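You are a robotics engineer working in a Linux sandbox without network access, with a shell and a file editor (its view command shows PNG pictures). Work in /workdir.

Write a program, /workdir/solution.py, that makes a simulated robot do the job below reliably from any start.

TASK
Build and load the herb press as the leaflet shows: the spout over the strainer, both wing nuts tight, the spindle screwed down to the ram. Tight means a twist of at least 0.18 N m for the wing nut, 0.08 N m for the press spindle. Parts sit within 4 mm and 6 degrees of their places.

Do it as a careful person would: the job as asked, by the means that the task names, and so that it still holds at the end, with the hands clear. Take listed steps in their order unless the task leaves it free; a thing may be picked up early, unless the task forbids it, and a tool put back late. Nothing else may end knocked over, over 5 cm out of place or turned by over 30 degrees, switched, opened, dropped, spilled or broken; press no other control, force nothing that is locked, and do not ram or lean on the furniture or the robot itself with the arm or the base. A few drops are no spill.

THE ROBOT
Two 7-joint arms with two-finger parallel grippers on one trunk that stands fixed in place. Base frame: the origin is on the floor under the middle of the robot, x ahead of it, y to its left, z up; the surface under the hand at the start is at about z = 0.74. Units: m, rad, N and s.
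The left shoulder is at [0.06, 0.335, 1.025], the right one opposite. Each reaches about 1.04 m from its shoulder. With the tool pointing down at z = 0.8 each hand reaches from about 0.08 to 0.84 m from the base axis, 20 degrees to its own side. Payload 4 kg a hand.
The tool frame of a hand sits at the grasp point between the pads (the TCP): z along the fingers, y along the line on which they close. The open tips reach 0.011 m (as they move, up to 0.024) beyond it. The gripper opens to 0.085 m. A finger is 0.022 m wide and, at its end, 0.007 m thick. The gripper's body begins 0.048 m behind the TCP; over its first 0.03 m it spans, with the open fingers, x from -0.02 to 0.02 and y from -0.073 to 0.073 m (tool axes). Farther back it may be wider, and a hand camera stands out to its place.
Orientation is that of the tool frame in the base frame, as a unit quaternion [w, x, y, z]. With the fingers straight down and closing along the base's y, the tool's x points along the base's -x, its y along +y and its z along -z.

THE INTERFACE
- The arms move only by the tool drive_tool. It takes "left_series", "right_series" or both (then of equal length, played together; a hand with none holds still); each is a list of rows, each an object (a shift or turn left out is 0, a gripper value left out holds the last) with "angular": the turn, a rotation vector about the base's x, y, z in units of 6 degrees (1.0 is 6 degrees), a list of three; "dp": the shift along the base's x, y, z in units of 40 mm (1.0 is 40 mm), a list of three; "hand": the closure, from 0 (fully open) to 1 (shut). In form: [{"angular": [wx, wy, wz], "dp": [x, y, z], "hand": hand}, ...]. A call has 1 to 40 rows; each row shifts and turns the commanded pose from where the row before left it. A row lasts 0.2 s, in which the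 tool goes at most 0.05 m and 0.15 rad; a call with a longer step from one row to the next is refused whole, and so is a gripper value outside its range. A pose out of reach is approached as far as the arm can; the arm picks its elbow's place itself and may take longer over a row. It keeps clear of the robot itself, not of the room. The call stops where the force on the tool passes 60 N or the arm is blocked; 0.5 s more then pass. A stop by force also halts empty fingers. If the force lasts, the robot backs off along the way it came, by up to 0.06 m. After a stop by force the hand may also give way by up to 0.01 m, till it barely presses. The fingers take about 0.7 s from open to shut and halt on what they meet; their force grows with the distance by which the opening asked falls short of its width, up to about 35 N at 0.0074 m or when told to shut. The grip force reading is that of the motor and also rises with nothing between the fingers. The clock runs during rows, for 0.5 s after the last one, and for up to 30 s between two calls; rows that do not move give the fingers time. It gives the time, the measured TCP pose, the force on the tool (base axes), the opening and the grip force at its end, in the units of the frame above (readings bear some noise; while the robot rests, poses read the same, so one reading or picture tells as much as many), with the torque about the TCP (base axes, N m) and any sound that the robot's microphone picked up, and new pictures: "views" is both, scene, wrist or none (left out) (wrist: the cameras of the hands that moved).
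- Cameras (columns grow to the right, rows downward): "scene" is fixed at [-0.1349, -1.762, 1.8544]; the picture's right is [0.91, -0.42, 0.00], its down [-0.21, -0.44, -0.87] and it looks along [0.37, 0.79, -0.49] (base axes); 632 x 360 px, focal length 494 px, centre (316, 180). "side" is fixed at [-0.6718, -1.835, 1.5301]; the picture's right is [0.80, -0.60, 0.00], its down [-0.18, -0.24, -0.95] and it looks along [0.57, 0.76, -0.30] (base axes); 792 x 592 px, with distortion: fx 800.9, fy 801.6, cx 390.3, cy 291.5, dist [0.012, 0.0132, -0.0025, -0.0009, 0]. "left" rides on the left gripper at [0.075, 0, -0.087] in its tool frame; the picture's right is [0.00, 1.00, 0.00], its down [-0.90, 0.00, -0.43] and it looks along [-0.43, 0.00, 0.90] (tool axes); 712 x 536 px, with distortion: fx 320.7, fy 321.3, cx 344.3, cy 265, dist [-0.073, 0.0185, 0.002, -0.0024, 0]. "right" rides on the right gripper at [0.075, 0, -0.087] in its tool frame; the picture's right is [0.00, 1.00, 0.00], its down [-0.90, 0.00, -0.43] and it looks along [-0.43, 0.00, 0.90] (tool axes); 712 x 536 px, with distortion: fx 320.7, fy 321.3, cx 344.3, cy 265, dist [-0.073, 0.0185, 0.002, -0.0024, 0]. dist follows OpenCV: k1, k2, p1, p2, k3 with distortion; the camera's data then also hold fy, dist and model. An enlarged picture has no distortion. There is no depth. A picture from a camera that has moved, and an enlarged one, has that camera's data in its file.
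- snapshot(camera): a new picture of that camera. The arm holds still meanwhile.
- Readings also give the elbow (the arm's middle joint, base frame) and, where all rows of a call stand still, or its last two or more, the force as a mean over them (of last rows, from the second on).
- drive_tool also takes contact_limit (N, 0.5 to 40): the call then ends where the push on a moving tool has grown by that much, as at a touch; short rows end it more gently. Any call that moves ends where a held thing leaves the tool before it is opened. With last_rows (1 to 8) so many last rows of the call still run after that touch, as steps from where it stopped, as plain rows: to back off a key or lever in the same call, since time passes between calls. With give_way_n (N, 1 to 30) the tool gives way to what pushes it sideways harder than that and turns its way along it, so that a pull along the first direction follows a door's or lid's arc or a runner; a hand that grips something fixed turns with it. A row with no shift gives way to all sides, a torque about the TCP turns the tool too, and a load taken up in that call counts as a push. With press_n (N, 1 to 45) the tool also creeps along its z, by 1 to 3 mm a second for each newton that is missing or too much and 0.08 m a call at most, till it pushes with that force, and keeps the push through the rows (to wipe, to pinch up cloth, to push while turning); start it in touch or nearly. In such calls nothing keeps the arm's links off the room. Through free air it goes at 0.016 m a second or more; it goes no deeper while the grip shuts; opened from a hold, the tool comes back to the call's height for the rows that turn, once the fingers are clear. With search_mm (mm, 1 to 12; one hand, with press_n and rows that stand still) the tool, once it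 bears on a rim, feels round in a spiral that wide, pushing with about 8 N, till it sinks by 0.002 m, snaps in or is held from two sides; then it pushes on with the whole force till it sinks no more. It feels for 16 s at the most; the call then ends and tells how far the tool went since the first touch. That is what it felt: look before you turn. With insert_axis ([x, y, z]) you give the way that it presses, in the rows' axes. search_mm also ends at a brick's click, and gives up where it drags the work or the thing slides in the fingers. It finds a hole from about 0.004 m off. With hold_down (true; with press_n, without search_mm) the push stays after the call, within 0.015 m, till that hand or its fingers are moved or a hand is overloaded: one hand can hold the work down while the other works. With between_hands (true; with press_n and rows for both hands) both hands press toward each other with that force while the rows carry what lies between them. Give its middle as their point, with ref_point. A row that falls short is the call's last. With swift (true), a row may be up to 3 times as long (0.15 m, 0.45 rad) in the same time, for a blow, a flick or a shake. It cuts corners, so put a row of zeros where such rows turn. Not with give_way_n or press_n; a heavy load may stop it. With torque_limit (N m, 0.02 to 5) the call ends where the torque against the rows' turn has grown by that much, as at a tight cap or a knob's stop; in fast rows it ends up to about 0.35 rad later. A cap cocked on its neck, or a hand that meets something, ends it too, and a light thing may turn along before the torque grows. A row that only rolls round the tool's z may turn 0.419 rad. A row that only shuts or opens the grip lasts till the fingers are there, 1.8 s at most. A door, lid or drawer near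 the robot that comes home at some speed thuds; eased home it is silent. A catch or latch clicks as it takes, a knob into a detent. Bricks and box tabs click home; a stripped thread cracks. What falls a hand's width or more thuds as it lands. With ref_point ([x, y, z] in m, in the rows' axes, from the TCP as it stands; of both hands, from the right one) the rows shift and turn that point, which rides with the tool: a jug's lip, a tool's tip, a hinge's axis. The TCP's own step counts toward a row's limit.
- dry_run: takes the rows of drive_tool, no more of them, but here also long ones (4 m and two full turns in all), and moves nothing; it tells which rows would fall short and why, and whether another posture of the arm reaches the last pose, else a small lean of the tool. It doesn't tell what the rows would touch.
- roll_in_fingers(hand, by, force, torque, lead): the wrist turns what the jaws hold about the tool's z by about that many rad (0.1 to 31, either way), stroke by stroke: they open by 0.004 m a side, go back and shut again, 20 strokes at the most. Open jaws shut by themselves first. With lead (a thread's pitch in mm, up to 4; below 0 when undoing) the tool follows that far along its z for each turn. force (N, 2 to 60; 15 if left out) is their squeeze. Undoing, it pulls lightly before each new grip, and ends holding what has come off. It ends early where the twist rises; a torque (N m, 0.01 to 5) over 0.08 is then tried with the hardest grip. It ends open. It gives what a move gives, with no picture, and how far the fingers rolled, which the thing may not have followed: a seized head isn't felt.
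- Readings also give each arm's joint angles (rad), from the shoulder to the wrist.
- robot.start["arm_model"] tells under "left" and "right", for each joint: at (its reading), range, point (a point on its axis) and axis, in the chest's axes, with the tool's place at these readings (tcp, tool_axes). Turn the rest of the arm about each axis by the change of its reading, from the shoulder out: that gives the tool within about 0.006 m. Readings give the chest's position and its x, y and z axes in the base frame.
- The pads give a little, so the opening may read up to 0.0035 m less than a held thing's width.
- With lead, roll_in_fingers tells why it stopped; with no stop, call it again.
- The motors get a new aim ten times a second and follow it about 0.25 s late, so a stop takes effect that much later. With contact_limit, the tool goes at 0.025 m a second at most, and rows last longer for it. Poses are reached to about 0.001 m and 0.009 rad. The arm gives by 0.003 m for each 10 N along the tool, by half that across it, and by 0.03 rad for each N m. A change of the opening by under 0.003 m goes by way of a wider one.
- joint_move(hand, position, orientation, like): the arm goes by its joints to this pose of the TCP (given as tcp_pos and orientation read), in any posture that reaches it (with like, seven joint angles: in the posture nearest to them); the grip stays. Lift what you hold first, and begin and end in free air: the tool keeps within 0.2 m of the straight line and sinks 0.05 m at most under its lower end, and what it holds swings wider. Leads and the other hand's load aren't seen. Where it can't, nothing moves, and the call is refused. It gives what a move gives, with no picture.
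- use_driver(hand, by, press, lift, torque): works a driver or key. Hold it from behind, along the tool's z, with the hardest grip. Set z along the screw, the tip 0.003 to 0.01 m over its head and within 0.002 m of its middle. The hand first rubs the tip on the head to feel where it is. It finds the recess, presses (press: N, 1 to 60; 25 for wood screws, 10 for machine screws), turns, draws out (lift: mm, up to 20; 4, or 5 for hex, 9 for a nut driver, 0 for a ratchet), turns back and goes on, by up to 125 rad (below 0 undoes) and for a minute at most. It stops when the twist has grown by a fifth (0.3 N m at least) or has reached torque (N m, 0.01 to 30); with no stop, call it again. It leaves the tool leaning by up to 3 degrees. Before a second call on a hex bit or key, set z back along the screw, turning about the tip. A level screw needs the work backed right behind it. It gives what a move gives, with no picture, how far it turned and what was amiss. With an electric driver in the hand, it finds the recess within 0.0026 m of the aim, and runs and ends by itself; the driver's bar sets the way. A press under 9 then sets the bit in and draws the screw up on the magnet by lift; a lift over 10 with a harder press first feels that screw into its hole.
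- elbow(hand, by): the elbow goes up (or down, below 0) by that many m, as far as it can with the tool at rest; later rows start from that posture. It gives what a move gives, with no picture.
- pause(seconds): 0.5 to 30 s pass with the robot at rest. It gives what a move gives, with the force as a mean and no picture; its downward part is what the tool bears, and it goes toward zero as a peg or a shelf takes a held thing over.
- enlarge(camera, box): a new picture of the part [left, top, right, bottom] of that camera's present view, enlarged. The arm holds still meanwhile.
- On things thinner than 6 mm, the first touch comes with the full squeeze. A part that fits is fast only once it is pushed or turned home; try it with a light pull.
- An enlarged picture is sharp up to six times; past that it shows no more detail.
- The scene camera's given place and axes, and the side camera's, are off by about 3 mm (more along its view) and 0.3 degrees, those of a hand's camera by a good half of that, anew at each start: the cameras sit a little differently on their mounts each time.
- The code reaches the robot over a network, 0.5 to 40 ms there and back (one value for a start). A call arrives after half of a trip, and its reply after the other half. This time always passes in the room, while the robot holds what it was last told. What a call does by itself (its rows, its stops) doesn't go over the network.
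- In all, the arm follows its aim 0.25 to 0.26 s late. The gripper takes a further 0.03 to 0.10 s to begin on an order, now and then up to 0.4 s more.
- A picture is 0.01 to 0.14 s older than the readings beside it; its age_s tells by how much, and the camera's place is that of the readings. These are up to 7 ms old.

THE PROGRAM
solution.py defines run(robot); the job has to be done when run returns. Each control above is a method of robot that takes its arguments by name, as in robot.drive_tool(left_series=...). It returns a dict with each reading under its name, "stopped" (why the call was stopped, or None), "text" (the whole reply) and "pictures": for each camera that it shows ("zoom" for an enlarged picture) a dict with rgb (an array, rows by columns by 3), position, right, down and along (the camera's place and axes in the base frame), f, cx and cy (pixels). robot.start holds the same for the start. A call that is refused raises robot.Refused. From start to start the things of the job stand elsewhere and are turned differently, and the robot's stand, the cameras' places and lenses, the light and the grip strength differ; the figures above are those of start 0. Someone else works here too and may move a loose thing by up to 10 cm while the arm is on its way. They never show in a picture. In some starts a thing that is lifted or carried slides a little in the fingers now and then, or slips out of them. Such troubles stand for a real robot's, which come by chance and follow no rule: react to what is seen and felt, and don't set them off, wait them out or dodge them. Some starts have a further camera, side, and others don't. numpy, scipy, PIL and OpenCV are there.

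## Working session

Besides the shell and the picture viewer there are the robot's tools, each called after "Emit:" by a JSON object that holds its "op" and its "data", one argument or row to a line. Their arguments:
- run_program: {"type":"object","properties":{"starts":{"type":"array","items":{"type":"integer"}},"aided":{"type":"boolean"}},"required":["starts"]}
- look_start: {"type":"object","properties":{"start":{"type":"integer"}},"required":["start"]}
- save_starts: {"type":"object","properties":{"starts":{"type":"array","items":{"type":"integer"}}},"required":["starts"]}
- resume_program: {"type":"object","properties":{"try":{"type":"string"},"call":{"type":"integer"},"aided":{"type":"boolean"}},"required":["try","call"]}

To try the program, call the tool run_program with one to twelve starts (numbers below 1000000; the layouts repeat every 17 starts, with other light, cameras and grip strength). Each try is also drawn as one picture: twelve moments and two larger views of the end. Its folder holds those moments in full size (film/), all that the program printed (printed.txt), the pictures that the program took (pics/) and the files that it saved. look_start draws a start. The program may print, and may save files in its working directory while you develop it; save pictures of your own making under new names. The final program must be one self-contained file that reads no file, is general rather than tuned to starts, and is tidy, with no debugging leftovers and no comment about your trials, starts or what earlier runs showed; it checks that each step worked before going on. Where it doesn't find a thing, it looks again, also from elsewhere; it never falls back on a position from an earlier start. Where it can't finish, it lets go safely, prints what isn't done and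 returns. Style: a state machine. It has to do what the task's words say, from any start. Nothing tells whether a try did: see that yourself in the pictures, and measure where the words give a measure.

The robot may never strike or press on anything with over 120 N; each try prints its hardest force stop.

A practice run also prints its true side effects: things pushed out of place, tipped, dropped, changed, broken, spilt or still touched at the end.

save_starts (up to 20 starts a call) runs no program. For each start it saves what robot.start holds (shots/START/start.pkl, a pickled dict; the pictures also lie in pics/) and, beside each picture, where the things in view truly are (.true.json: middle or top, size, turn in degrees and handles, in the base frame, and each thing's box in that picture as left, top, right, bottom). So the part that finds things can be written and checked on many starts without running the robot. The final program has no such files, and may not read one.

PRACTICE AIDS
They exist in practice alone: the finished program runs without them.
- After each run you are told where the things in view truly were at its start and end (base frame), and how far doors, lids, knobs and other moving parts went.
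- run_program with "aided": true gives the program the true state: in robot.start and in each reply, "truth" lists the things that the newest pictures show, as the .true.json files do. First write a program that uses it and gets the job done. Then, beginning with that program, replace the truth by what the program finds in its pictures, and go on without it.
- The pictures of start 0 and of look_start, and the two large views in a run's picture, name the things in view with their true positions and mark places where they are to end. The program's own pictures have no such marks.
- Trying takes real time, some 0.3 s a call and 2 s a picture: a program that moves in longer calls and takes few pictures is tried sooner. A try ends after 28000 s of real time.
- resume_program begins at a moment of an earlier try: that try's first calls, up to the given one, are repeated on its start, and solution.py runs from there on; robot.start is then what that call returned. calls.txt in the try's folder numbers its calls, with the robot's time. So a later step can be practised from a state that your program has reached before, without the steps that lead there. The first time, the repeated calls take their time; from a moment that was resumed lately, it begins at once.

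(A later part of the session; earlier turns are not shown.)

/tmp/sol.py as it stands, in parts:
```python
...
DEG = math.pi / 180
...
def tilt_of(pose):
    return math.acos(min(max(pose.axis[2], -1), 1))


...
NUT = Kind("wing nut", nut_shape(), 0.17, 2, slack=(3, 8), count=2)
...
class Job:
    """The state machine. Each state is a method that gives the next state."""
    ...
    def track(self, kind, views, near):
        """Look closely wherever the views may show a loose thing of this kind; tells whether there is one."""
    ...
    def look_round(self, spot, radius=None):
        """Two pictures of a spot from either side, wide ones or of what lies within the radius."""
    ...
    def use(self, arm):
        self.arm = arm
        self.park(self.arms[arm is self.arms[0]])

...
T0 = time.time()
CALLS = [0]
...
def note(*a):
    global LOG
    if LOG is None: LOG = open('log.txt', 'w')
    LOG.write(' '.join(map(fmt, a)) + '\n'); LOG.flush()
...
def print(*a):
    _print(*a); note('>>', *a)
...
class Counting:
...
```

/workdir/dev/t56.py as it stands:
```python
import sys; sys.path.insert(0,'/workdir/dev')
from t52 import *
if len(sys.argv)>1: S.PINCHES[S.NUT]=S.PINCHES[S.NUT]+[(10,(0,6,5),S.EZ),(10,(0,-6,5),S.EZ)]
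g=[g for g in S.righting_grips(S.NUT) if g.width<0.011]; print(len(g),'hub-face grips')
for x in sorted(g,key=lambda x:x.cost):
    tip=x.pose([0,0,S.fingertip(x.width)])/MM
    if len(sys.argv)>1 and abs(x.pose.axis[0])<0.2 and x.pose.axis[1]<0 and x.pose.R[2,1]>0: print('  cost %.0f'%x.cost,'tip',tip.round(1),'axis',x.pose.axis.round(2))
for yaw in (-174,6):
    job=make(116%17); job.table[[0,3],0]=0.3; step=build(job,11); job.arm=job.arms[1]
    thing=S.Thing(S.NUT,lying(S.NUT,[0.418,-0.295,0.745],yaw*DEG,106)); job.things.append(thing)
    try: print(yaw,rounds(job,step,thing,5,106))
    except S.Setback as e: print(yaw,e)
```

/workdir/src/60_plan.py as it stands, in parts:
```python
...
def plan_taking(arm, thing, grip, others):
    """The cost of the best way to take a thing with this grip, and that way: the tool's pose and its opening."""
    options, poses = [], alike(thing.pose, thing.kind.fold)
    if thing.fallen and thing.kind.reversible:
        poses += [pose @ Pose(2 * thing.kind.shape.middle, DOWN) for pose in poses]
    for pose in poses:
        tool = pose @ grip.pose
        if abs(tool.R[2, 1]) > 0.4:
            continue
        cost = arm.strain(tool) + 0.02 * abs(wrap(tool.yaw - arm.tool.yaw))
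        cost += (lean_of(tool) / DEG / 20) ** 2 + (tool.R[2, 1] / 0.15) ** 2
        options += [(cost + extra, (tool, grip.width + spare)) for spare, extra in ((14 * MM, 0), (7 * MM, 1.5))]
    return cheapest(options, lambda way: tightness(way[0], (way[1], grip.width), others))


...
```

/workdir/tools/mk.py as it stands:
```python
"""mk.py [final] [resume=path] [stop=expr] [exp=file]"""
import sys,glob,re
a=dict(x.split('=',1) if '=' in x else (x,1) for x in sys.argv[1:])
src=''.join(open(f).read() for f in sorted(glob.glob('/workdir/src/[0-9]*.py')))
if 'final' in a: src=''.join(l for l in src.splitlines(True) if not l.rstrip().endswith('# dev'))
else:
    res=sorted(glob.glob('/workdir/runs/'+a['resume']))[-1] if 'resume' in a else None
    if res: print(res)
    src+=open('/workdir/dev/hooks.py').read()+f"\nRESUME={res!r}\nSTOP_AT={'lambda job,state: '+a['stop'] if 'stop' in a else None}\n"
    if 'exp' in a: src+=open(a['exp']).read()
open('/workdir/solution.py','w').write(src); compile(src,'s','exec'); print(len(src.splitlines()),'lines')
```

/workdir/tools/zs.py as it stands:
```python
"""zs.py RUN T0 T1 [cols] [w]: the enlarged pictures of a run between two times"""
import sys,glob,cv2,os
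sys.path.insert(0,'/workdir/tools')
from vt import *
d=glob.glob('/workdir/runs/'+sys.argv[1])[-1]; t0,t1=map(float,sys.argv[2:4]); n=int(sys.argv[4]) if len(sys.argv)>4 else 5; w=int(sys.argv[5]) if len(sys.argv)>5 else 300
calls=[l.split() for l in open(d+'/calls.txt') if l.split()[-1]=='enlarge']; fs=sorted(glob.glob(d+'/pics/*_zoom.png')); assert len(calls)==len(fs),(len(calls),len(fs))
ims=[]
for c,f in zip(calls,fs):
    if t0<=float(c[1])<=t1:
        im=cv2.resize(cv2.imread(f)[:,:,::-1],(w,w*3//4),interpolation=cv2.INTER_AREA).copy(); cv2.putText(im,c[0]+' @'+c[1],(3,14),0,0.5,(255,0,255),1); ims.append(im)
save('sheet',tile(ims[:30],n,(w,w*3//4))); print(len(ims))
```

Emit:
{"op": "run_program", "data": {
  "starts": [1,4,7,14]
}}

```text
start 1: the program crashed; ended at 0 s after 0 calls; force stops 0; side effects: none; picture: runs/049_start1/film.png
truly, at the start (base frame, m): press frame middle [0.424, -0.017, 0.833], turned -12.0 degrees; oil cup middle [0.632, 0.14, 0.755], turned 171.0 degrees; brass strainer middle [0.739, 0.205, 0.749], turned 59.0 degrees; drip pan middle [0.505, 0.348, 0.757], turned 14.0 degrees; drain disc middle [0.4, 0.169, 0.745], turned 114.0 degrees; herb bag middle [0.529, 0.556, 0.752], turned 92.0 degrees; stave basket middle [0.604, -0.238, 0.772], turned 165.0 degrees; press ram middle [0.47, -0.18, 0.766], turned -79.0 degrees; press beam middle [0.495, -0.345, 0.767], turned 0.0 degrees; brass collar middle [0.643, 0.05, 0.744], turned -168.0 degrees; brass collar middle [0.62, -0.105, 0.744], turned -47.0 degrees; wing nut middle [0.603, -0.009, 0.75], turned -39.0 degrees; wing nut middle [0.448, -0.299, 0.755], turned 18.0 degrees; press spindle middle [0.51, -0.452, 0.779], turned -95.0 degrees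; cream parts tray middle [0.495, -0.265, 0.76], turned -90.0 degrees; teal parts tray middle [0.495, 0.355, 0.746], turned -90.0 degrees
truly, at the end (base frame, m): press frame middle [0.424, -0.017, 0.833], turned -12.0 degrees; oil cup middle [0.632, 0.14, 0.755], turned 171.0 degrees; brass strainer middle [0.739, 0.205, 0.749], turned 59.0 degrees; drip pan middle [0.505, 0.348, 0.757], turned 14.0 degrees; drain disc middle [0.4, 0.169, 0.745], turned 114.0 degrees; herb bag middle [0.529, 0.556, 0.752], turned 92.0 degrees; stave basket middle [0.604, -0.238, 0.772], turned 165.0 degrees; press ram middle [0.47, -0.18, 0.766], turned -79.0 degrees; press beam middle [0.495, -0.345, 0.767], turned 0.0 degrees; brass collar middle [0.643, 0.05, 0.744], turned -168.0 degrees; brass collar middle [0.62, -0.105, 0.744], turned -47.0 degrees; wing nut middle [0.603, -0.009, 0.75], turned -39.0 degrees; wing nut middle [0.448, -0.299, 0.755], turned 18.0 degrees; press spindle middle [0.51, -0.452, 0.779], turned -95.0 degrees; cream parts tray middle [0.495, -0.265, 0.76], turned -90.0 degrees; teal parts tray middle [0.495, 0.355, 0.746], turned -90.0 degrees
Traceback (most recent call last):
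  File "solution.py", line 2357, in run
    try: job.run()
         ~~~~~~~^^
  File "solution.py", line 1614, in run
    checkpoint(self, state)  # dev
    ~~~~~~~~~~^^^^^^^^^^^^^
  File "solution.py", line 2292, in checkpoint
    if state.name not in ('REGRIP', 'SCREW') or job.turned < 5: P(open('c%03d_%s.pkl' % (CALLS[0], state.name), 'wb')).dump((job, state))
                                                                ~~~~~~~~~~~~~~~~~~~~~~~~~~~~~~~~~~~~~~~~~~~~~~~~~~~~~~~~~~~^^^^^^^^^^^^^^
_pickle.PicklingError: Can't pickle <class '<run_path>.Setback'>: import of module '<run_path>' failed

start 4: the program crashed; ended at 0 s after 0 calls; force stops 0; side effects: none; picture: runs/049_start4/film.png
truly, at the start (base frame, m): press frame middle [0.538, 0.025, 0.833], turned 87.0 degrees; oil cup middle [0.416, 0.294, 0.76], turned 175.0 degrees; brass strainer middle [0.37, -0.065, 0.749], turned -2.0 degrees; drip pan middle [0.608, 0.316, 0.758], turned 11.0 degrees; drain disc middle [0.406, 0.385, 0.75], turned -33.0 degrees; herb bag middle [0.389, 0.059, 0.752], turned 117.0 degrees; stave basket middle [0.687, -0.282, 0.767], turned 39.0 degrees; press ram middle [0.679, -0.166, 0.761], turned -117.0 degrees; press beam middle [0.476, -0.225, 0.76], turned 77.0 degrees; brass collar middle [0.492, -0.414, 0.749], turned 59.0 degrees; brass collar middle [0.378, -0.379, 0.749], turned -14.0 degrees; wing nut middle [0.363, -0.123, 0.75], turned 17.0 degrees; wing nut middle [0.525, -0.474, 0.75], turned 14.0 degrees; press spindle middle [0.571, -0.234, 0.784], turned 41.0 degrees; cream parts tray middle [0.495, -0.315, 0.76], turned -90.0 degrees; teal parts tray middle [0.496, 0.3, 0.746], turned -98.0 degrees
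truly, at the end (base frame, m): press frame middle [0.538, 0.025, 0.833], turned 87.0 degrees; oil cup middle [0.416, 0.294, 0.76], turned 175.0 degrees; brass strainer middle [0.37, -0.065, 0.749], turned -2.0 degrees; drip pan middle [0.608, 0.316, 0.758], turned 11.0 degrees; drain disc middle [0.406, 0.385, 0.75], turned -33.0 degrees; herb bag middle [0.389, 0.059, 0.752], turned 117.0 degrees; stave basket middle [0.687, -0.282, 0.767], turned 39.0 degrees; press ram middle [0.679, -0.166, 0.761], turned -117.0 degrees; press beam middle [0.476, -0.225, 0.76], turned 77.0 degrees; brass collar middle [0.492, -0.414, 0.749], turned 59.0 degrees; brass collar middle [0.378, -0.379, 0.749], turned -14.0 degrees; wing nut middle [0.363, -0.123, 0.75], turned 17.0 degrees; wing nut middle [0.525, -0.474, 0.75], turned 14.0 degrees; press spindle middle [0.571, -0.234, 0.784], turned 41.0 degrees; cream parts tray middle [0.495, -0.315, 0.76], turned -90.0 degrees; teal parts tray middle [0.496, 0.3, 0.746], turned -98.0 degrees
Traceback (most recent call last):
  File "solution.py", line 2357, in run
    try: job.run()
         ~~~~~~~^^
  File "solution.py", line 1614, in run
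    checkpoint(self, state)  # dev
    ~~~~~~~~~~^^^^^^^^^^^^^
  File "solution.py", line 2292, in checkpoint
    if state.name not in ('REGRIP', 'SCREW') or job.turned < 5: P(open('c%03d_%s.pkl' % (CALLS[0], state.name), 'wb')).dump((job, state))
                                                                ~~~~~~~~~~~~~~~~~~~~~~~~~~~~~~~~~~~~~~~~~~~~~~~~~~~~~~~~~~~^^^^^^^^^^^^^^
_pickle.PicklingError: Can't pickle <class '<run_path>.Setback'>: import of module '<run_path>' failed

start 7: the program crashed; ended at 0 s after 0 calls; force stops 0; side effects: none; picture: runs/049_start7/film.png
truly, at the start (base frame, m): press frame middle [0.627, -0.012, 0.833], turned -94.0 degrees; oil cup middle [0.571, 0.404, 0.76], turned 138.0 degrees; brass strainer middle [0.637, 0.156, 0.749], turned 99.0 degrees; drip pan middle [0.679, 0.328, 0.757], turned 9.0 degrees; drain disc middle [0.458, 0.1, 0.745], turned -177.0 degrees; herb bag middle [0.816, 0.082, 0.752], turned 42.0 degrees; stave basket middle [0.439, -0.042, 0.767], turned -25.0 degrees; press ram middle [0.61, -0.28, 0.766], turned -90.0 degrees; press beam middle [0.586, -0.447, 0.761], turned 92.0 degrees; brass collar middle [0.414, -0.354, 0.744], turned 155.0 degrees; brass collar middle [0.431, -0.399, 0.744], turned 99.0 degrees; wing nut middle [0.77, -0.018, 0.75], turned -2.0 degrees; wing nut middle [0.54, -0.173, 0.75], turned -15.0 degrees; press spindle middle [0.705, -0.25, 0.784], turned -74.0 degrees; cream parts tray middle [0.595, -0.315, 0.76], turned -90.0 degrees; teal parts tray middle [0.579, 0.333, 0.746], turned -87.0 degrees
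truly, at the end (base frame, m): press frame middle [0.627, -0.012, 0.833], turned -94.0 degrees; oil cup middle [0.571, 0.404, 0.76], turned 138.0 degrees; brass strainer middle [0.637, 0.156, 0.749], turned 99.0 degrees; drip pan middle [0.679, 0.328, 0.757], turned 9.0 degrees; drain disc middle [0.458, 0.1, 0.745], turned -177.0 degrees; herb bag middle [0.816, 0.082, 0.752], turned 42.0 degrees; stave basket middle [0.439, -0.042, 0.767], turned -25.0 degrees; press ram middle [0.61, -0.28, 0.766], turned -90.0 degrees; press beam middle [0.586, -0.447, 0.761], turned 92.0 degrees; brass collar middle [0.414, -0.354, 0.744], turned 155.0 degrees; brass collar middle [0.431, -0.399, 0.744], turned 99.0 degrees; wing nut middle [0.77, -0.018, 0.75], turned -2.0 degrees; wing nut middle [0.54, -0.173, 0.75], turned -15.0 degrees; press spindle middle [0.705, -0.25, 0.784], turned -74.0 degrees; cream parts tray middle [0.595, -0.315, 0.76], turned -90.0 degrees; teal parts tray middle [0.579, 0.333, 0.746], turned -87.0 degrees
Traceback (most recent call last):
  File "solution.py", line 2357, in run
    try: job.run()
         ~~~~~~~^^
  File "solution.py", line 1614, in run
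    checkpoint(self, state)  # dev
    ~~~~~~~~~~^^^^^^^^^^^^^
  File "solution.py", line 2292, in checkpoint
    if state.name not in ('REGRIP', 'SCREW') or job.turned < 5: P(open('c%03d_%s.pkl' % (CALLS[0], state.name), 'wb')).dump((job, state))
                                                                ~~~~~~~~~~~~~~~~~~~~~~~~~~~~~~~~~~~~~~~~~~~~~~~~~~~~~~~~~~~^^^^^^^^^^^^^^
_pickle.PicklingError: Can't pickle <class '<run_path>.Setback'>: import of module '<run_path>' failed

start 14: the program crashed; ended at 0 s after 0 calls; force stops 0; side effects: none; picture: runs/049_start14/film.png
truly, at the start (base frame, m): press frame middle [0.555, 0.088, 0.833], turned -90.0 degrees; oil cup middle [0.355, 0.088, 0.755], turned 4.0 degrees; brass strainer middle [0.378, 0.239, 0.749], turned -114.0 degrees; drip pan middle [0.591, 0.439, 0.757], turned 91.0 degrees; drain disc middle [0.421, 0.444, 0.75], turned 64.0 degrees; herb bag middle [0.741, 0.281, 0.752], turned 2.0 degrees; stave basket middle [0.414, -0.193, 0.772], turned 13.0 degrees; press ram middle [0.361, -0.065, 0.761], turned -108.0 degrees; press beam middle [0.472, -0.366, 0.759], turned 86.0 degrees; brass collar middle [0.349, 0.15, 0.744], turned -19.0 degrees; brass collar middle [0.518, -0.303, 0.749], turned 134.0 degrees; wing nut middle [0.397, 0.018, 0.75], turned 45.0 degrees; wing nut middle [0.405, -0.321, 0.755], turned 165.0 degrees; press spindle middle [0.599, -0.074, 0.779], turned 15.0 degrees; teal parts tray middle [0.485, 0.418, 0.746], turned -90.0 degrees; cream parts tray middle [0.495, -0.215, 0.76], turned -90.0 degrees
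truly, at the end (base frame, m): press frame middle [0.555, 0.088, 0.833], turned -90.0 degrees; oil cup middle [0.355, 0.088, 0.755], turned 4.0 degrees; brass strainer middle [0.378, 0.239, 0.749], turned -114.0 degrees; drip pan middle [0.591, 0.439, 0.757], turned 91.0 degrees; drain disc middle [0.421, 0.444, 0.75], turned 64.0 degrees; herb bag middle [0.741, 0.281, 0.752], turned 2.0 degrees; stave basket middle [0.414, -0.193, 0.772], turned 13.0 degrees; press ram middle [0.361, -0.065, 0.761], turned -108.0 degrees; press beam middle [0.472, -0.366, 0.759], turned 86.0 degrees; brass collar middle [0.349, 0.15, 0.744], turned -19.0 degrees; brass collar middle [0.518, -0.303, 0.749], turned 134.0 degrees; wing nut middle [0.397, 0.018, 0.75], turned 45.0 degrees; wing nut middle [0.405, -0.321, 0.755], turned 165.0 degrees; press spindle middle [0.599, -0.074, 0.779], turned 15.0 degrees; teal parts tray middle [0.485, 0.418, 0.746], turned -90.0 degrees; cream parts tray middle [0.495, -0.215, 0.76], turned -90.0 degrees
Traceback (most recent call last):
  File "solution.py", line 2357, in run
    try: job.run()
         ~~~~~~~^^
  File "solution.py", line 1614, in run
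    checkpoint(self, state)  # dev
    ~~~~~~~~~~^^^^^^^^^^^^^
  File "solution.py", line 2292, in checkpoint
    if state.name not in ('REGRIP', 'SCREW') or job.turned < 5: P(open('c%03d_%s.pkl' % (CALLS[0], state.name), 'wb')).dump((job, state))
                                                                ~~~~~~~~~~~~~~~~~~~~~~~~~~~~~~~~~~~~~~~~~~~~~~~~~~~~~~~~~~~^^^^^^^^^^^^^^
_pickle.PicklingError: Can't pickle <class '<run_path>.Setback'>: import of module '<run_path>' failed
```

```bash
cd /workdir; cat >> /tmp/x.py <<'E'
def checkpoint(job, state): note('##', state.name, 'call', CALLS[0], 'real %.0f' % (time.time() - T0))
def show(*a, **k): pass
E
python tools/mk.py exp=/tmp/x.py
```

```text
2379 lines
```

Emit:
{"op": "run_program", "data": {
  "starts": [1,4,7,14]
}}

```text
start 1: the program ran to its end; ended at 331 s after 113 calls; force stops 0; side effects: none; picture: runs/050_start1/film.png
truly, at the start (base frame, m): press frame middle [0.424, -0.017, 0.833], turned -12.0 degrees; oil cup middle [0.632, 0.14, 0.755], turned 171.0 degrees; brass strainer middle [0.739, 0.205, 0.749], turned 59.0 degrees; drip pan middle [0.505, 0.348, 0.757], turned 14.0 degrees; drain disc middle [0.4, 0.169, 0.745], turned 114.0 degrees; herb bag middle [0.529, 0.556, 0.752], turned 92.0 degrees; stave basket middle [0.604, -0.238, 0.772], turned 165.0 degrees; press ram middle [0.47, -0.18, 0.766], turned -79.0 degrees; press beam middle [0.495, -0.345, 0.767], turned 0.0 degrees; brass collar middle [0.643, 0.05, 0.744], turned -168.0 degrees; brass collar middle [0.62, -0.105, 0.744], turned -47.0 degrees; wing nut middle [0.603, -0.009, 0.75], turned -39.0 degrees; wing nut middle [0.448, -0.299, 0.755], turned 18.0 degrees; press spindle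 middle [0.51, -0.452, 0.779], turned -95.0 degrees; cream parts tray middle [0.495, -0.265, 0.76], turned -90.0 degrees; teal parts tray middle [0.495, 0.355, 0.746], turned -90.0 degrees
truly, at the end (base frame, m): press frame middle [0.424, -0.017, 0.833], turned -12.0 degrees; oil cup middle [0.632, 0.14, 0.755], turned 171.0 degrees; brass strainer middle [0.739, 0.205, 0.749], turned 59.0 degrees; drip pan middle [0.505, 0.348, 0.757], turned 14.0 degrees; drain disc middle [0.4, 0.169, 0.745], turned 114.0 degrees; herb bag middle [0.529, 0.556, 0.752], turned 92.0 degrees; stave basket middle [0.604, -0.238, 0.772], turned 165.0 degrees; press ram middle [0.47, -0.18, 0.766], turned -79.0 degrees; press beam middle [0.495, -0.345, 0.767], turned 0.0 degrees; brass collar middle [0.643, 0.05, 0.744], turned -168.0 degrees; brass collar middle [0.62, -0.105, 0.744], turned -47.0 degrees; wing nut middle [0.695, -0.12, 0.75], turned -90.0 degrees; wing nut middle [0.448, -0.299, 0.755], turned 18.0 degrees; press spindle middle [0.51, -0.452, 0.779], turned -95.0 degrees; press leaflet middle [0.856, -0.159, 0.873], turned -105.0 degrees; green face cloth middle [0.679, -0.475, 0.771]
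time is up

start 4: the program ran to its end; ended at 319 s after 120 calls; force stops 0; side effects: none; picture: runs/050_start4/film.png
truly, at the start (base frame, m): press frame middle [0.538, 0.025, 0.833], turned 87.0 degrees; oil cup middle [0.416, 0.294, 0.76], turned 175.0 degrees; brass strainer middle [0.37, -0.065, 0.749], turned -2.0 degrees; drip pan middle [0.608, 0.316, 0.758], turned 11.0 degrees; drain disc middle [0.406, 0.385, 0.75], turned -33.0 degrees; herb bag middle [0.389, 0.059, 0.752], turned 117.0 degrees; stave basket middle [0.687, -0.282, 0.767], turned 39.0 degrees; press ram middle [0.679, -0.166, 0.761], turned -117.0 degrees; press beam middle [0.476, -0.225, 0.76], turned 77.0 degrees; brass collar middle [0.492, -0.414, 0.749], turned 59.0 degrees; brass collar middle [0.378, -0.379, 0.749], turned -14.0 degrees; wing nut middle [0.363, -0.123, 0.75], turned 17.0 degrees; wing nut middle [0.525, -0.474, 0.75], turned 14.0 degrees; press spindle middle [0.571, -0.234, 0.784], turned 41.0 degrees; cream parts tray middle [0.495, -0.315, 0.76], turned -90.0 degrees; teal parts tray middle [0.496, 0.3, 0.746], turned -98.0 degrees
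truly, at the end (base frame, m): press frame middle [0.538, 0.025, 0.833], turned 87.0 degrees; oil cup middle [0.416, 0.294, 0.76], turned 175.0 degrees; brass strainer middle [0.37, -0.065, 0.749], turned -2.0 degrees; drip pan middle [0.608, 0.316, 0.758], turned 11.0 degrees; drain disc middle [0.406, 0.385, 0.75], turned -33.0 degrees; herb bag middle [0.389, 0.059, 0.752], turned 117.0 degrees; stave basket middle [0.687, -0.282, 0.767], turned 39.0 degrees; press ram middle [0.679, -0.166, 0.761], turned -117.0 degrees; press beam middle [0.476, -0.225, 0.76], turned 77.0 degrees; brass collar middle [0.492, -0.414, 0.749], turned 59.0 degrees; brass collar middle [0.378, -0.379, 0.749], turned -14.0 degrees; wing nut middle [0.363, -0.123, 0.75], turned 17.0 degrees; wing nut middle [0.667, 0.151, 0.748], turned 123.0 degrees; press spindle middle [0.571, -0.234, 0.784], turned 41.0 degrees; teal parts tray middle [0.496, 0.3, 0.746], turned -98.0 degrees; cream parts tray middle [0.495, -0.315, 0.76], turned -90.0 degrees
carry: the right arm was stopped: stopped in row 11 (right hand): the held thing left the tool; the commanded pose is now the measured one
time is up

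start 7: the program ran to its end; ended at 375 s after 130 calls; force stops 0; side effects: none; picture: runs/050_start7/film.png
truly, at the start (base frame, m): press frame middle [0.627, -0.012, 0.833], turned -94.0 degrees; oil cup middle [0.571, 0.404, 0.76], turned 138.0 degrees; brass strainer middle [0.637, 0.156, 0.749], turned 99.0 degrees; drip pan middle [0.679, 0.328, 0.757], turned 9.0 degrees; drain disc middle [0.458, 0.1, 0.745], turned -177.0 degrees; herb bag middle [0.816, 0.082, 0.752], turned 42.0 degrees; stave basket middle [0.439, -0.042, 0.767], turned -25.0 degrees; press ram middle [0.61, -0.28, 0.766], turned -90.0 degrees; press beam middle [0.586, -0.447, 0.761], turned 92.0 degrees; brass collar middle [0.414, -0.354, 0.744], turned 155.0 degrees; brass collar middle [0.431, -0.399, 0.744], turned 99.0 degrees; wing nut middle [0.77, -0.018, 0.75], turned -2.0 degrees; wing nut middle [0.54, -0.173, 0.75], turned -15.0 degrees; press spindle middle [0.705, -0.25, 0.784], turned -74.0 degrees; cream parts tray middle [0.595, -0.315, 0.76], turned -90.0 degrees; teal parts tray middle [0.579, 0.333, 0.746], turned -87.0 degrees
truly, at the end (base frame, m): press frame middle [0.627, -0.012, 0.833], turned -94.0 degrees; oil cup middle [0.571, 0.404, 0.76], turned 138.0 degrees; brass strainer middle [0.641, 0.156, 0.749], turned 106.0 degrees; drip pan middle [0.679, 0.328, 0.757], turned 9.0 degrees; drain disc middle [0.458, 0.1, 0.745], turned -177.0 degrees; herb bag middle [0.816, 0.082, 0.752], turned 42.0 degrees; stave basket middle [0.439, -0.042, 0.767], turned -25.0 degrees; press ram middle [0.61, -0.28, 0.766], turned -90.0 degrees; press beam middle [0.586, -0.447, 0.761], turned 92.0 degrees; brass collar middle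 [0.414, -0.354, 0.744], turned 155.0 degrees; brass collar middle [0.431, -0.399, 0.744], turned 99.0 degrees; wing nut middle [0.575, 0.286, 0.754], turned -85.0 degrees; wing nut middle [0.54, -0.173, 0.75], turned -15.0 degrees; press spindle middle [0.705, -0.25, 0.784], turned -74.0 degrees; teal parts tray middle [0.579, 0.333, 0.746], turned -87.0 degrees; cream parts tray middle [0.595, -0.315, 0.76], turned -90.0 degrees
forced hub-face pinch
forced hub-face pinch
time is up

start 14: the program ran to its end; ended at 190 s after 73 calls; force stops 0; side effects: none; picture: runs/050_start14/film.png
truly, at the start (base frame, m): press frame middle [0.555, 0.088, 0.833], turned -90.0 degrees; oil cup middle [0.355, 0.088, 0.755], turned 4.0 degrees; brass strainer middle [0.378, 0.239, 0.749], turned -114.0 degrees; drip pan middle [0.591, 0.439, 0.757], turned 91.0 degrees; drain disc middle [0.421, 0.444, 0.75], turned 64.0 degrees; herb bag middle [0.741, 0.281, 0.752], turned 2.0 degrees; stave basket middle [0.414, -0.193, 0.772], turned 13.0 degrees; press ram middle [0.361, -0.065, 0.761], turned -108.0 degrees; press beam middle [0.472, -0.366, 0.759], turned 86.0 degrees; brass collar middle [0.349, 0.15, 0.744], turned -19.0 degrees; brass collar middle [0.518, -0.303, 0.749], turned 134.0 degrees; wing nut middle [0.397, 0.018, 0.75], turned 45.0 degrees; wing nut middle [0.405, -0.321, 0.755], turned 165.0 degrees; press spindle middle [0.599, -0.074, 0.779], turned 15.0 degrees; teal parts tray middle [0.485, 0.418, 0.746], turned -90.0 degrees; cream parts tray middle [0.495, -0.215, 0.76], turned -90.0 degrees
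truly, at the end (base frame, m): press frame middle [0.555, 0.088, 0.833], turned -90.0 degrees; oil cup middle [0.355, 0.088, 0.755], turned 4.0 degrees; brass strainer middle [0.378, 0.239, 0.749], turned -114.0 degrees; drip pan middle [0.591, 0.439, 0.757], turned 91.0 degrees; drain disc middle [0.421, 0.444, 0.75], turned 64.0 degrees; herb bag middle [0.741, 0.281, 0.752], turned 2.0 degrees; stave basket middle [0.414, -0.193, 0.772], turned 13.0 degrees; press ram middle [0.361, -0.065, 0.761], turned -108.0 degrees; press beam middle [0.472, -0.366, 0.759], turned 86.0 degrees; brass collar middle [0.349, 0.15, 0.744], turned -19.0 degrees; brass collar middle [0.518, -0.303, 0.749], turned 134.0 degrees; wing nut middle [0.586, -0.272, 0.753], turned -141.0 degrees; wing nut middle [0.405, -0.321, 0.755], turned 165.0 degrees; press spindle middle [0.599, -0.074, 0.779], turned 15.0 degrees; teal parts tray middle [0.485, 0.418, 0.746], turned -90.0 degrees; cream muslin middle [0.68, 0.604, 0.757]
choose: there is no way to take hold of the wing nut
GAVE UP wing nut
Not done: spout over the strainer
```

```bash
cd /workdir; cp data/final_v4.py solution.py; for n in 7 14 4 1; do echo "=== $n"; grep -E "DROP|^track|^plan|^carry|^load|lowered|>>|   at " runs/050_start$n/log.txt | cut -c1-135; done; grep -A22 "forced" runs/050_start7/log.txt | grep -E "^ +\. |##" | cut -c1-120 | tail -14; python tools/zs.py 050_start7 230 375 6 260
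```

```text
=== 7
plan right cost 26.2 grip 4.49 0.019 direct False open 0.033 yaw -2.1 lean 23
   at [0.7701 -0.0178 0.7400] yaw -2.1 tilt 0 views 9 0.445
plan right cost 27.5 grip 5.99 0.0039 direct False open 0.0179 yaw -2.05 lean 24
   at [0.7701 -0.0178 0.7400] yaw -2.1 tilt 0 views 10 0.321
DROP wing nut 80 1 tilt 104 [0.5923 0.1251 0.7839]
track wing nut [0.6187 0.1106 0.7417] 0.405 [0.6186 0.1107 0.7511] tilt 0.25
plan right cost 31 grip 8.49 0.0039 direct False open 0.0179 yaw -19.1 lean 24
   at [0.6187 0.1108 0.7400] yaw -19.7 tilt 0 views 3 0.506
plan right cost 30.7 grip 8.49 0.0039 direct False open 0.0179 yaw -19.7 lean 24
   at [0.6188 0.1107 0.7400] yaw -19.6 tilt 0 views 4 0.401
DROP wing nut 86 1 tilt 110 [0.6590 -0.2840 0.8020]
track wing nut [0.6585 -0.2563 0.7457] 0.369 [0.6586 -0.2562 0.7552] tilt 0.506
plan right cost 29.2 grip 4.99 0.0468 direct False open 0.0608 yaw 0.951 lean 24
   at [0.6586 -0.2563 0.7450] yaw -89.1 tilt 0 views 3 0.295
plan right cost 29.1 grip 4.99 0.0468 direct False open 0.0608 yaw 0.879 lean 24
   at [0.6588 -0.2562 0.7450] yaw -89.2 tilt 0 views 4 0.307
DROP wing nut 76 1 tilt 99.7 [0.6045 0.1173 0.7891]
track wing nut [0.6160 0.1000 0.7400] 0.268 [0.6200 0.1096 0.7503] tilt 90.5
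plan left cost 42.2 grip 21.5 0.01 direct False open 0.024 yaw -99.6 lean 12
>> forced hub-face pinch
   at [0.6103 0.1110 0.7504] yaw -11.3 tilt 90.8 views 3 0.177
plan left cost 42.2 grip 21.5 0.01 direct False open 0.024 yaw -99.4 lean 12.2
>> forced hub-face pinch
   at [0.6111 0.1125 0.7497] yaw -7.1 tilt 88.7 views 1 0.334
carry False [0.5570 0.2828 0.7518] tool yaw -80
load 0.239 [-1.34 -0.56 0.34] [0.01 -3.61 -3.40]
lowered [1.00 2.15 -0.46]
track wing nut [0.5720 0.2920 0.7450] 0.304 [0.5754 0.2856 0.7545] tilt 89.4
>> time is up
=== 14
plan right cost 23.4 grip 1.99 0.019 direct False open 0.033 yaw -135 lean 22.8
   at [0.3964 0.0176 0.7400] yaw 44.9 tilt 0 views 7 0.212
plan right cost 23.6 grip 1.99 0.019 direct False open 0.033 yaw -135 lean 24
   at [0.3964 0.0175 0.7400] yaw 44.7 tilt 0 views 8 0.206
DROP wing nut 80 1 tilt 104 [0.6658 -0.3844 0.7835]
track wing nut [0.6369 -0.3679 0.7424] 0.398 [0.6370 -0.3678 0.7507] tilt 0.149
plan right cost 25.1 grip 3.49 0.019 direct False open 0.033 yaw -54.2 lean 24
   at [0.6370 -0.3675 0.7400] yaw 148.1 tilt 0 views 3 0.434
plan right cost 25.1 grip 3.49 0.019 direct False open 0.033 yaw -53.9 lean 24
   at [0.6371 -0.3676 0.7400] yaw 148.0 tilt 0 views 4 0.337
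DROP wing nut 86 1 tilt 109 [0.6226 -0.2859 0.7986]
track wing nut [0.5840 -0.2760 0.7450] 0.252 [0.5859 -0.2719 0.7529] tilt 126
>> choose: there is no way to take hold of the wing nut
>> GAVE UP wing nut
>> Not done: spout over the strainer
=== 4
plan right cost 24.9 grip 1.99 0.019 direct False open 0.033 yaw -166 lean 26.5
   at [0.5253 -0.4747 0.7400] yaw 14.1 tilt 0 views 4 0.214
plan right cost 24.4 grip 1.99 0.019 direct False open 0.033 yaw -166 lean 24
   at [0.5253 -0.4747 0.7400] yaw 14.2 tilt 0 views 5 0.211
DROP wing nut 80 1 tilt 104 [0.5984 -0.3696 0.7996]
track wing nut [0.6005 -0.3977 0.7552] 0.00931 [0.6005 -0.3978 0.7652] tilt 0.778
track wing nut [0.6000 -0.3960 0.7450] 0.243 [0.6006 -0.3977 0.7564] tilt 180
plan right cost 71.4 grip 45 0.019 direct False open 0.033 yaw 93 lean 50.1
   at [0.5999 -0.3953 0.7634] yaw -86.8 tilt 176 views 1 0.16
plan right cost 77.3 grip 48 0.019 direct False open 0.033 yaw 93.2 lean 53.9
   at [0.6000 -0.3958 0.7637] yaw -87.2 tilt 176 views 2 0.171
carry False [0.7153 -0.3841 0.7575] tool yaw -120
load 0.423 [-3.44 0.14 1.61] [-0.29 5.10 0.18]
lowered [0.13 -0.38 -4.44]
track wing nut [0.7094 -0.3955 0.7421] 0.401 [0.7096 -0.3956 0.7505] tilt 0.182
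plan right cost 23.6 grip 1.99 0.019 direct False open 0.033 yaw 60.2 lean 24
   at [0.7095 -0.3956 0.7400] yaw -119.9 tilt 0 views 3 0.433
plan right cost 23.6 grip 1.99 0.019 direct False open 0.033 yaw 60.1 lean 24
   at [0.7094 -0.3955 0.7400] yaw -120.0 tilt 0 views 4 0.349
>> carry: the right arm was stopped: stopped in row 11 (right hand): the held thing left the tool; the commanded pose is now the measur
track wing nut [0.7026 -0.3914 0.7412] 0.412 [0.7027 -0.3912 0.7509] tilt 0.432
plan right cost 25.1 grip 3.49 0.019 direct False open 0.033 yaw 59.9 lean 24
   at [0.7025 -0.3911 0.7400] yaw 82.0 tilt 0 views 3 0.369
plan right cost 25.1 grip 3.49 0.019 direct False open 0.033 yaw 60 lean 24
   at [0.7025 -0.3911 0.7400] yaw 81.8 tilt 0 views 4 0.302
DROP wing nut 76 1 tilt 100 [0.6690 0.1100 0.7863]
track wing nut [0.6640 0.1480 0.7400] 0.21 [0.6675 0.1506 0.7479] tilt 126
>> time is up
=== 1
plan right cost 24.7 grip 1.99 0.019 direct False open 0.033 yaw 141 lean 26
   at [0.6039 -0.0088 0.7400] yaw 140.6 tilt 0 views 12 0.303
plan right cost 23.9 grip 1.99 0.019 direct False open 0.033 yaw -39.4 lean 24
   at [0.6038 -0.0088 0.7400] yaw 140.6 tilt 0 views 13 0.386
DROP wing nut 80 1 tilt 104 [0.5668 0.1057 0.7867]
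track wing nut [0.6440 0.1320 0.7699] 0.155 [0.6274 0.1343 0.7703] tilt 112
track wing nut [0.5960 0.0840 0.7400] 0.346 [0.5951 0.0860 0.7507] tilt 0.535
plan right cost 24.3 grip 1.99 0.019 direct False open 0.033 yaw -34.9 lean 24
   at [0.5950 0.0860 0.7400] yaw -35.0 tilt 0 views 3 0.443
plan right cost 23.9 grip 1.99 0.019 direct False open 0.033 yaw -35 lean 24
   at [0.5950 0.0860 0.7400] yaw -35.2 tilt 0 views 4 0.391
DROP wing nut 86 1 tilt 110 [0.6728 -0.0280 0.8033]
track wing nut [0.3711 -0.1582 0.7476] 0.0848 [0.3690 -0.1562 0.7622] tilt 98.7
track wing nut [0.6480 0.1400 0.7699] 0.141 [0.6427 0.1363 0.7857] tilt 94.3
track wing nut [0.6560 -0.0120 0.7400] 0.252 [0.6550 -0.0093 0.7504] tilt 180
plan right cost 72.6 grip 46 0.019 direct False open 0.033 yaw -47.1 lean 49.8
   at [0.6550 -0.0093 0.7602] yaw -47.2 tilt 180 views 3 0.173
plan right cost 72.3 grip 46 0.019 direct False open 0.033 yaw -47.2 lean 50
   at [0.6551 -0.0093 0.7603] yaw -47.2 tilt 180 views 4 0.248
carry False [0.6960 -0.1093 0.7575] tool yaw -90
load 0.457 [-1.28 0.01 0.99] [0.16 0.02 -0.03]
lowered [-0.44 0.10 -2.47]
track wing nut [0.6953 -0.1200 0.7417] 0.37 [0.6956 -0.1202 0.7514] tilt 0.398
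>> time is up
      . 109 314 l 7 {'contact_limit': 4} [0.6164 0.1176 0.7741] yaw -100 gap 24.4 F [-0.90 -0.40 -0.90] M [0.02 -0.04 -0
      . 110 315 l 1  [0.6172 0.1184 0.7758] yaw -100 gap 11.3 F [0.10 1.80 2.10] M [0.00 -0.04 0.02] q [0.04 0.97 -0.37 
## CARRY call 110 real 539
      . 111 319 l 12  [0.5403 0.2775 0.7915] yaw -80 gap 11.3 F [-0.10 -0.70 0.00] M [-0.02 0.00 0.01] q [0.72 0.82 0.56
## SET_DOWN call 111 real 552
      . 113 320 l 3  [0.5423 0.2806 0.7834] yaw -85 gap 11.3 F [-0.30 0.80 0.40] M [-0.01 0.03 -0.02] q [0.81 0.88 0.61 
      . 114 323 l 15 {'contact_limit': 3} [0.5434 0.2817 0.7748] yaw -85 gap 11.3 F [-0.40 0.10 1.50] M [0.03 0.02 -0.02
      . 115 324 l 1  [0.5434 0.2817 0.7748] yaw -85 gap 19.7 F [0.40 0.10 -0.50] M [0.01 -0.02 0.03] q [0.79 0.91 0.59 2
      . 116 325 l 5  [0.5434 0.2817 0.8247] yaw -85 gap 19.7 F [-0.40 -0.30 0.60] M [-0.01 0.01 0.02] q [0.84 0.74 0.66 
## FIND call 116 real 565
      . 117 327 l 9  [0.5433 0.2825 1.0593] yaw -85 gap 19.7 F [0.50 -0.20 0.10] M [-0.01 -0.02 0.05] q [1.69 0.29 1.64 
      . 118 341 l 0 joint_move [0.4002 0.2996 1.1201] yaw 0 gap 19.7 F [0.70 -0.30 -1.10] M [-0.02 0.03 0.02] q [-1.00 0
      . 119 350 l 39  [0.5801 0.3308 1.0385] yaw -119 gap 85.3 F [0.10 0.30 0.10] M [-0.03 -0.02 -0.01] q [-0.18 0.55 -0
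      . 121 356 l 28  [0.5415 0.2361 1.0410] yaw 69 gap 85.3 F [0.80 0.70 -0.10] M [0.00 0.03 0.01] q [-0.36 0.65 -1.07 
17
```

View /workdir/view/sheet.png

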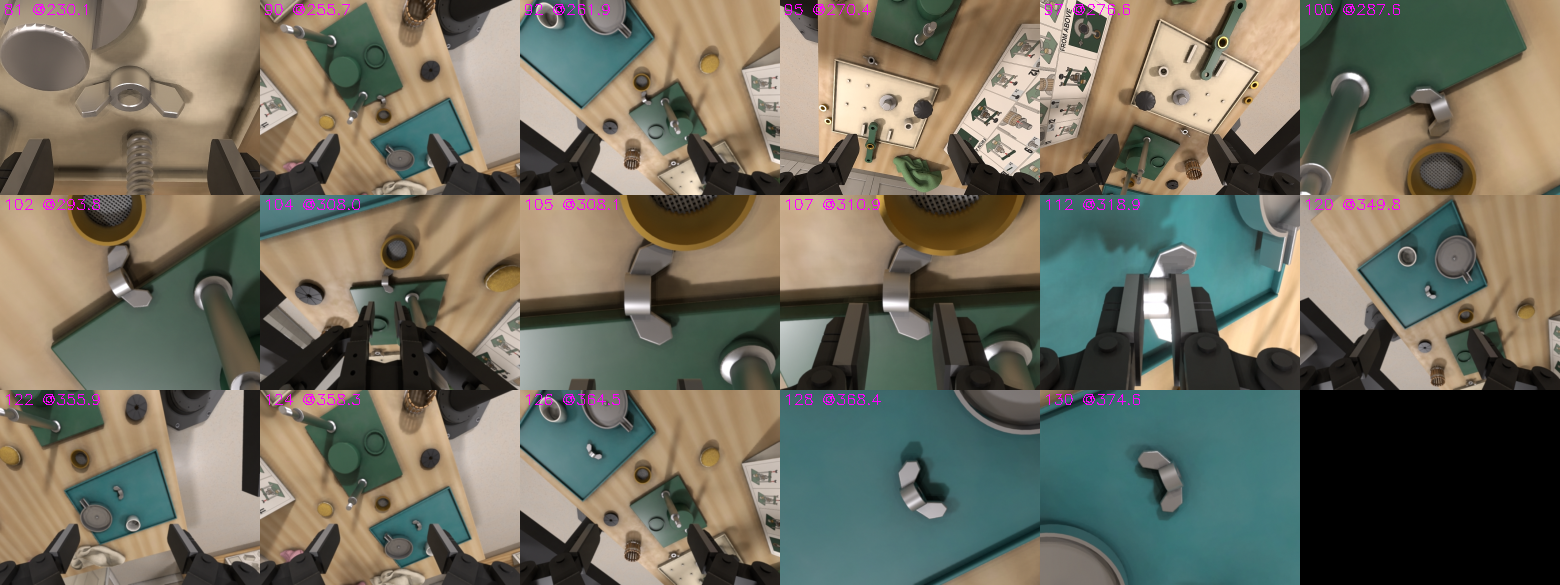

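```bash
cd /workdir; export OMP_NUM_THREADS=1 OPENBLAS_NUM_THREADS=1; sed -i 's/if abs(tool.R\[2, 1\]) > 0.4:/if abs(tool.R[2, 1]) > 0.66:/' src/60_plan.py; grep -n "0.66" src/60_plan.py; sed -i 's/106/126/g' dev/t56.py; timeout 50 python dev/t56.py; cat > /tmp/y.py <<'E'
def checkpoint(job, state): note('##', state.name, 'call', CALLS[0], 'real %.0f' % (time.time() - T0))
def show(*a, **k): pass
class Righter(Job):
    def loose(s, kind):
        return [t for t in Job.loose(s, kind) if t is not s.other]
    def choose(s):
        if s.other is None:
            s.other = min(Job.loose(s, NUT), key=lambda t: np.linalg.norm(t.pose.p[:2] - [0.405, -0.321]))
            s.things = [t for t in s.things if t.kind is not NUT or t is s.other]
            s.steps = [[st for st in s.steps if st.kind is NUT][0]]; s.step = s.steps[0]; s.use(s.arms[1])
            print('tracked', s.track(NUT, s.look_round(np.array([0.586, -0.272, 0.75])), []))
        nuts = s.loose(NUT)
        print('nut', [(t.middle, round(tilt_of(t.pose) / DEG)) for t in nuts])
        if nuts and not nuts[0].fallen: print('upright'); return None
        if time.time() - T0 > 330 or s.setbacks > 2: print('time is up'); return None
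        return Job.choose(s)
def run(raw):
    raw.start['pictures'] = {h: raw.snapshot(camera=h)['pictures'][h] for h in ('left', 'right')}
    job = Righter(Counting(raw)); job.other = None
    job.run()
E
python tools/mk.py exp=/tmp/y.py; tail -2 runs/050_start14/calls.txt
```

```text
210:        if abs(tool.R[2, 1]) > 0.66:
148 hub-face grips
0 right take lean 36 width 10.0 left tilt 46 place [ 0.5244 -0.1658  0.7518] heading -60 lean 44
1 right take lean 46 width 46.8 left tilt 20 place [ 0.7191 -0.2833  0.7432] heading 75 lean 60
-174 2
0 right take lean 36 width 10.0 left tilt 46 place [ 0.5209 -0.172   0.7518] heading -0 lean 44
1 right take lean 36 width 46.8 left tilt 30 place [ 0.7187 -0.2608  0.7448] heading 75 lean 60
6 2
2329 lines
72 175.4 s enlarge
73 189.6 s drive_tool
```

Emit:
{"op": "resume_program", "data": {
  "try": "050_start14",
  "call": 73
}}

```text
start 14: the program ran to its end; ended at 296 s after 50 calls; force stops 0; side effects: none; picture: runs/051_start14/film.png
truly, at the start (base frame, m): press frame middle [0.555, 0.088, 0.833], turned -90.0 degrees; oil cup middle [0.355, 0.088, 0.755], turned 4.0 degrees; brass strainer middle [0.378, 0.239, 0.749], turned -114.0 degrees; drip pan middle [0.591, 0.439, 0.757], turned 91.0 degrees; drain disc middle [0.421, 0.444, 0.75], turned 64.0 degrees; herb bag middle [0.741, 0.281, 0.752], turned 2.0 degrees; stave basket middle [0.414, -0.193, 0.772], turned 13.0 degrees; press ram middle [0.361, -0.065, 0.761], turned -108.0 degrees; press beam middle [0.472, -0.366, 0.759], turned 86.0 degrees; brass collar middle [0.349, 0.15, 0.744], turned -19.0 degrees; brass collar middle [0.518, -0.303, 0.749], turned 134.0 degrees; wing nut middle [0.397, 0.018, 0.75], turned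 45.0 degrees; wing nut middle [0.405, -0.321, 0.755], turned 165.0 degrees; press spindle middle [0.599, -0.074, 0.779], turned 15.0 degrees; teal parts tray middle [0.485, 0.418, 0.746], turned -90.0 degrees; cream parts tray middle [0.495, -0.215, 0.76], turned -90.0 degrees
truly, at the end (base frame, m): press frame middle [0.555, 0.088, 0.833], turned -90.0 degrees; oil cup middle [0.355, 0.088, 0.755], turned 4.0 degrees; brass strainer middle [0.378, 0.239, 0.749], turned -114.0 degrees; drip pan middle [0.591, 0.439, 0.757], turned 91.0 degrees; drain disc middle [0.421, 0.444, 0.75], turned 64.0 degrees; herb bag middle [0.741, 0.281, 0.752], turned 2.0 degrees; stave basket middle [0.414, -0.193, 0.772], turned 13.0 degrees; press ram middle [0.361, -0.065, 0.761], turned -108.0 degrees; press beam middle [0.472, -0.366, 0.759], turned 86.0 degrees; brass collar middle [0.349, 0.15, 0.744], turned -19.0 degrees; brass collar middle [0.518, -0.303, 0.749], turned 134.0 degrees; wing nut middle [0.586, -0.272, 0.753], turned -141.0 degrees; wing nut middle [0.405, -0.321, 0.755], turned 165.0 degrees; press spindle middle [0.599, -0.074, 0.779], turned 15.0 degrees; cream parts tray middle [0.495, -0.215, 0.76], turned -90.0 degrees; teal parts tray middle [0.485, 0.418, 0.746], turned -90.0 degrees
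tracked True
nut [(array([ 0.586 , -0.272 ,  0.7525]), 126)]
time is up
```

```bash
cd /workdir; sed -i 's/> 330 or/> 230 or/; s/    job = Righter(Counting(raw)); job.other = None/    globals()["T0"] = time.time(); job = Righter(Counting(raw)); job.other = None/' /tmp/y.py; python tools/mk.py exp=/tmp/y.py; grep "^##" runs/051_start14/log.txt
```

```text
2329 lines
## SURVEY call 0 real 332
## CHOOSE call 39 real 488
```

Emit:
{"op": "resume_program", "data": {
  "try": "050_start14",
  "call": 73
}}

```text
start 14: the program ran to its end; ended at 376 s after 82 calls; force stops 0; side effects: none; picture: runs/052_start14/film.png
truly, at the start (base frame, m): press frame middle [0.555, 0.088, 0.833], turned -90.0 degrees; oil cup middle [0.355, 0.088, 0.755], turned 4.0 degrees; brass strainer middle [0.378, 0.239, 0.749], turned -114.0 degrees; drip pan middle [0.591, 0.439, 0.757], turned 91.0 degrees; drain disc middle [0.421, 0.444, 0.75], turned 64.0 degrees; herb bag middle [0.741, 0.281, 0.752], turned 2.0 degrees; stave basket middle [0.414, -0.193, 0.772], turned 13.0 degrees; press ram middle [0.361, -0.065, 0.761], turned -108.0 degrees; press beam middle [0.472, -0.366, 0.759], turned 86.0 degrees; brass collar middle [0.349, 0.15, 0.744], turned -19.0 degrees; brass collar middle [0.518, -0.303, 0.749], turned 134.0 degrees; wing nut middle [0.397, 0.018, 0.75], turned 45.0 degrees; wing nut middle [0.405, -0.321, 0.755], turned 165.0 degrees; press spindle middle [0.599, -0.074, 0.779], turned 15.0 degrees; teal parts tray middle [0.485, 0.418, 0.746], turned -90.0 degrees; cream parts tray middle [0.495, -0.215, 0.76], turned -90.0 degrees
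truly, at the end (base frame, m): press frame middle [0.555, 0.088, 0.833], turned -90.0 degrees; oil cup middle [0.355, 0.088, 0.755], turned 4.0 degrees; brass strainer middle [0.378, 0.239, 0.749], turned -114.0 degrees; drip pan middle [0.591, 0.439, 0.757], turned 91.0 degrees; drain disc middle [0.421, 0.444, 0.75], turned 64.0 degrees; herb bag middle [0.741, 0.281, 0.752], turned 2.0 degrees; stave basket middle [0.414, -0.193, 0.772], turned 13.0 degrees; press ram middle [0.361, -0.065, 0.761], turned -108.0 degrees; press beam middle [0.472, -0.366, 0.759], turned 86.0 degrees; brass collar middle [0.349, 0.15, 0.744], turned -19.0 degrees; brass collar middle [0.518, -0.303, 0.749], turned 134.0 degrees; wing nut middle [0.516, -0.176, 0.755], turned -145.0 degrees; wing nut middle [0.405, -0.321, 0.755], turned 165.0 degrees; press spindle middle [0.599, -0.074, 0.779], turned 15.0 degrees; cream parts tray middle [0.495, -0.215, 0.76], turned -90.0 degrees; teal parts tray middle [0.485, 0.418, 0.746], turned -90.0 degrees
tracked True
nut [(array([ 0.5859, -0.272 ,  0.753 ]), 127)]
nut [(array([ 0.5161, -0.1764,  0.7549]), 0)]
upright
```

```bash
cd /workdir; python tools/mk.py final; cp solution.py data/final_v5.py; diff data/final_v4.py solution.py; grep -c -E "note\(|show\(|checkpoint|trace\(|# dev|open\(" solution.py; awk 'length>120' solution.py | wc -l
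```

```text
2182 lines
1392c1392
<     NUT: [(46.8, (0, 0, 14.3), EX), (19, (0, 0, 5), EY)],
---
>     NUT: [(46.8, (0, 0, 14.3), EX), (19, (0, 0, 5), EY), (10, (0, 8.3, 5), EZ)],
1494c1494
<         if abs(tool.R[2, 1]) > 0.4:
---
>         if abs(tool.R[2, 1]) > 0.66:
0
0
```

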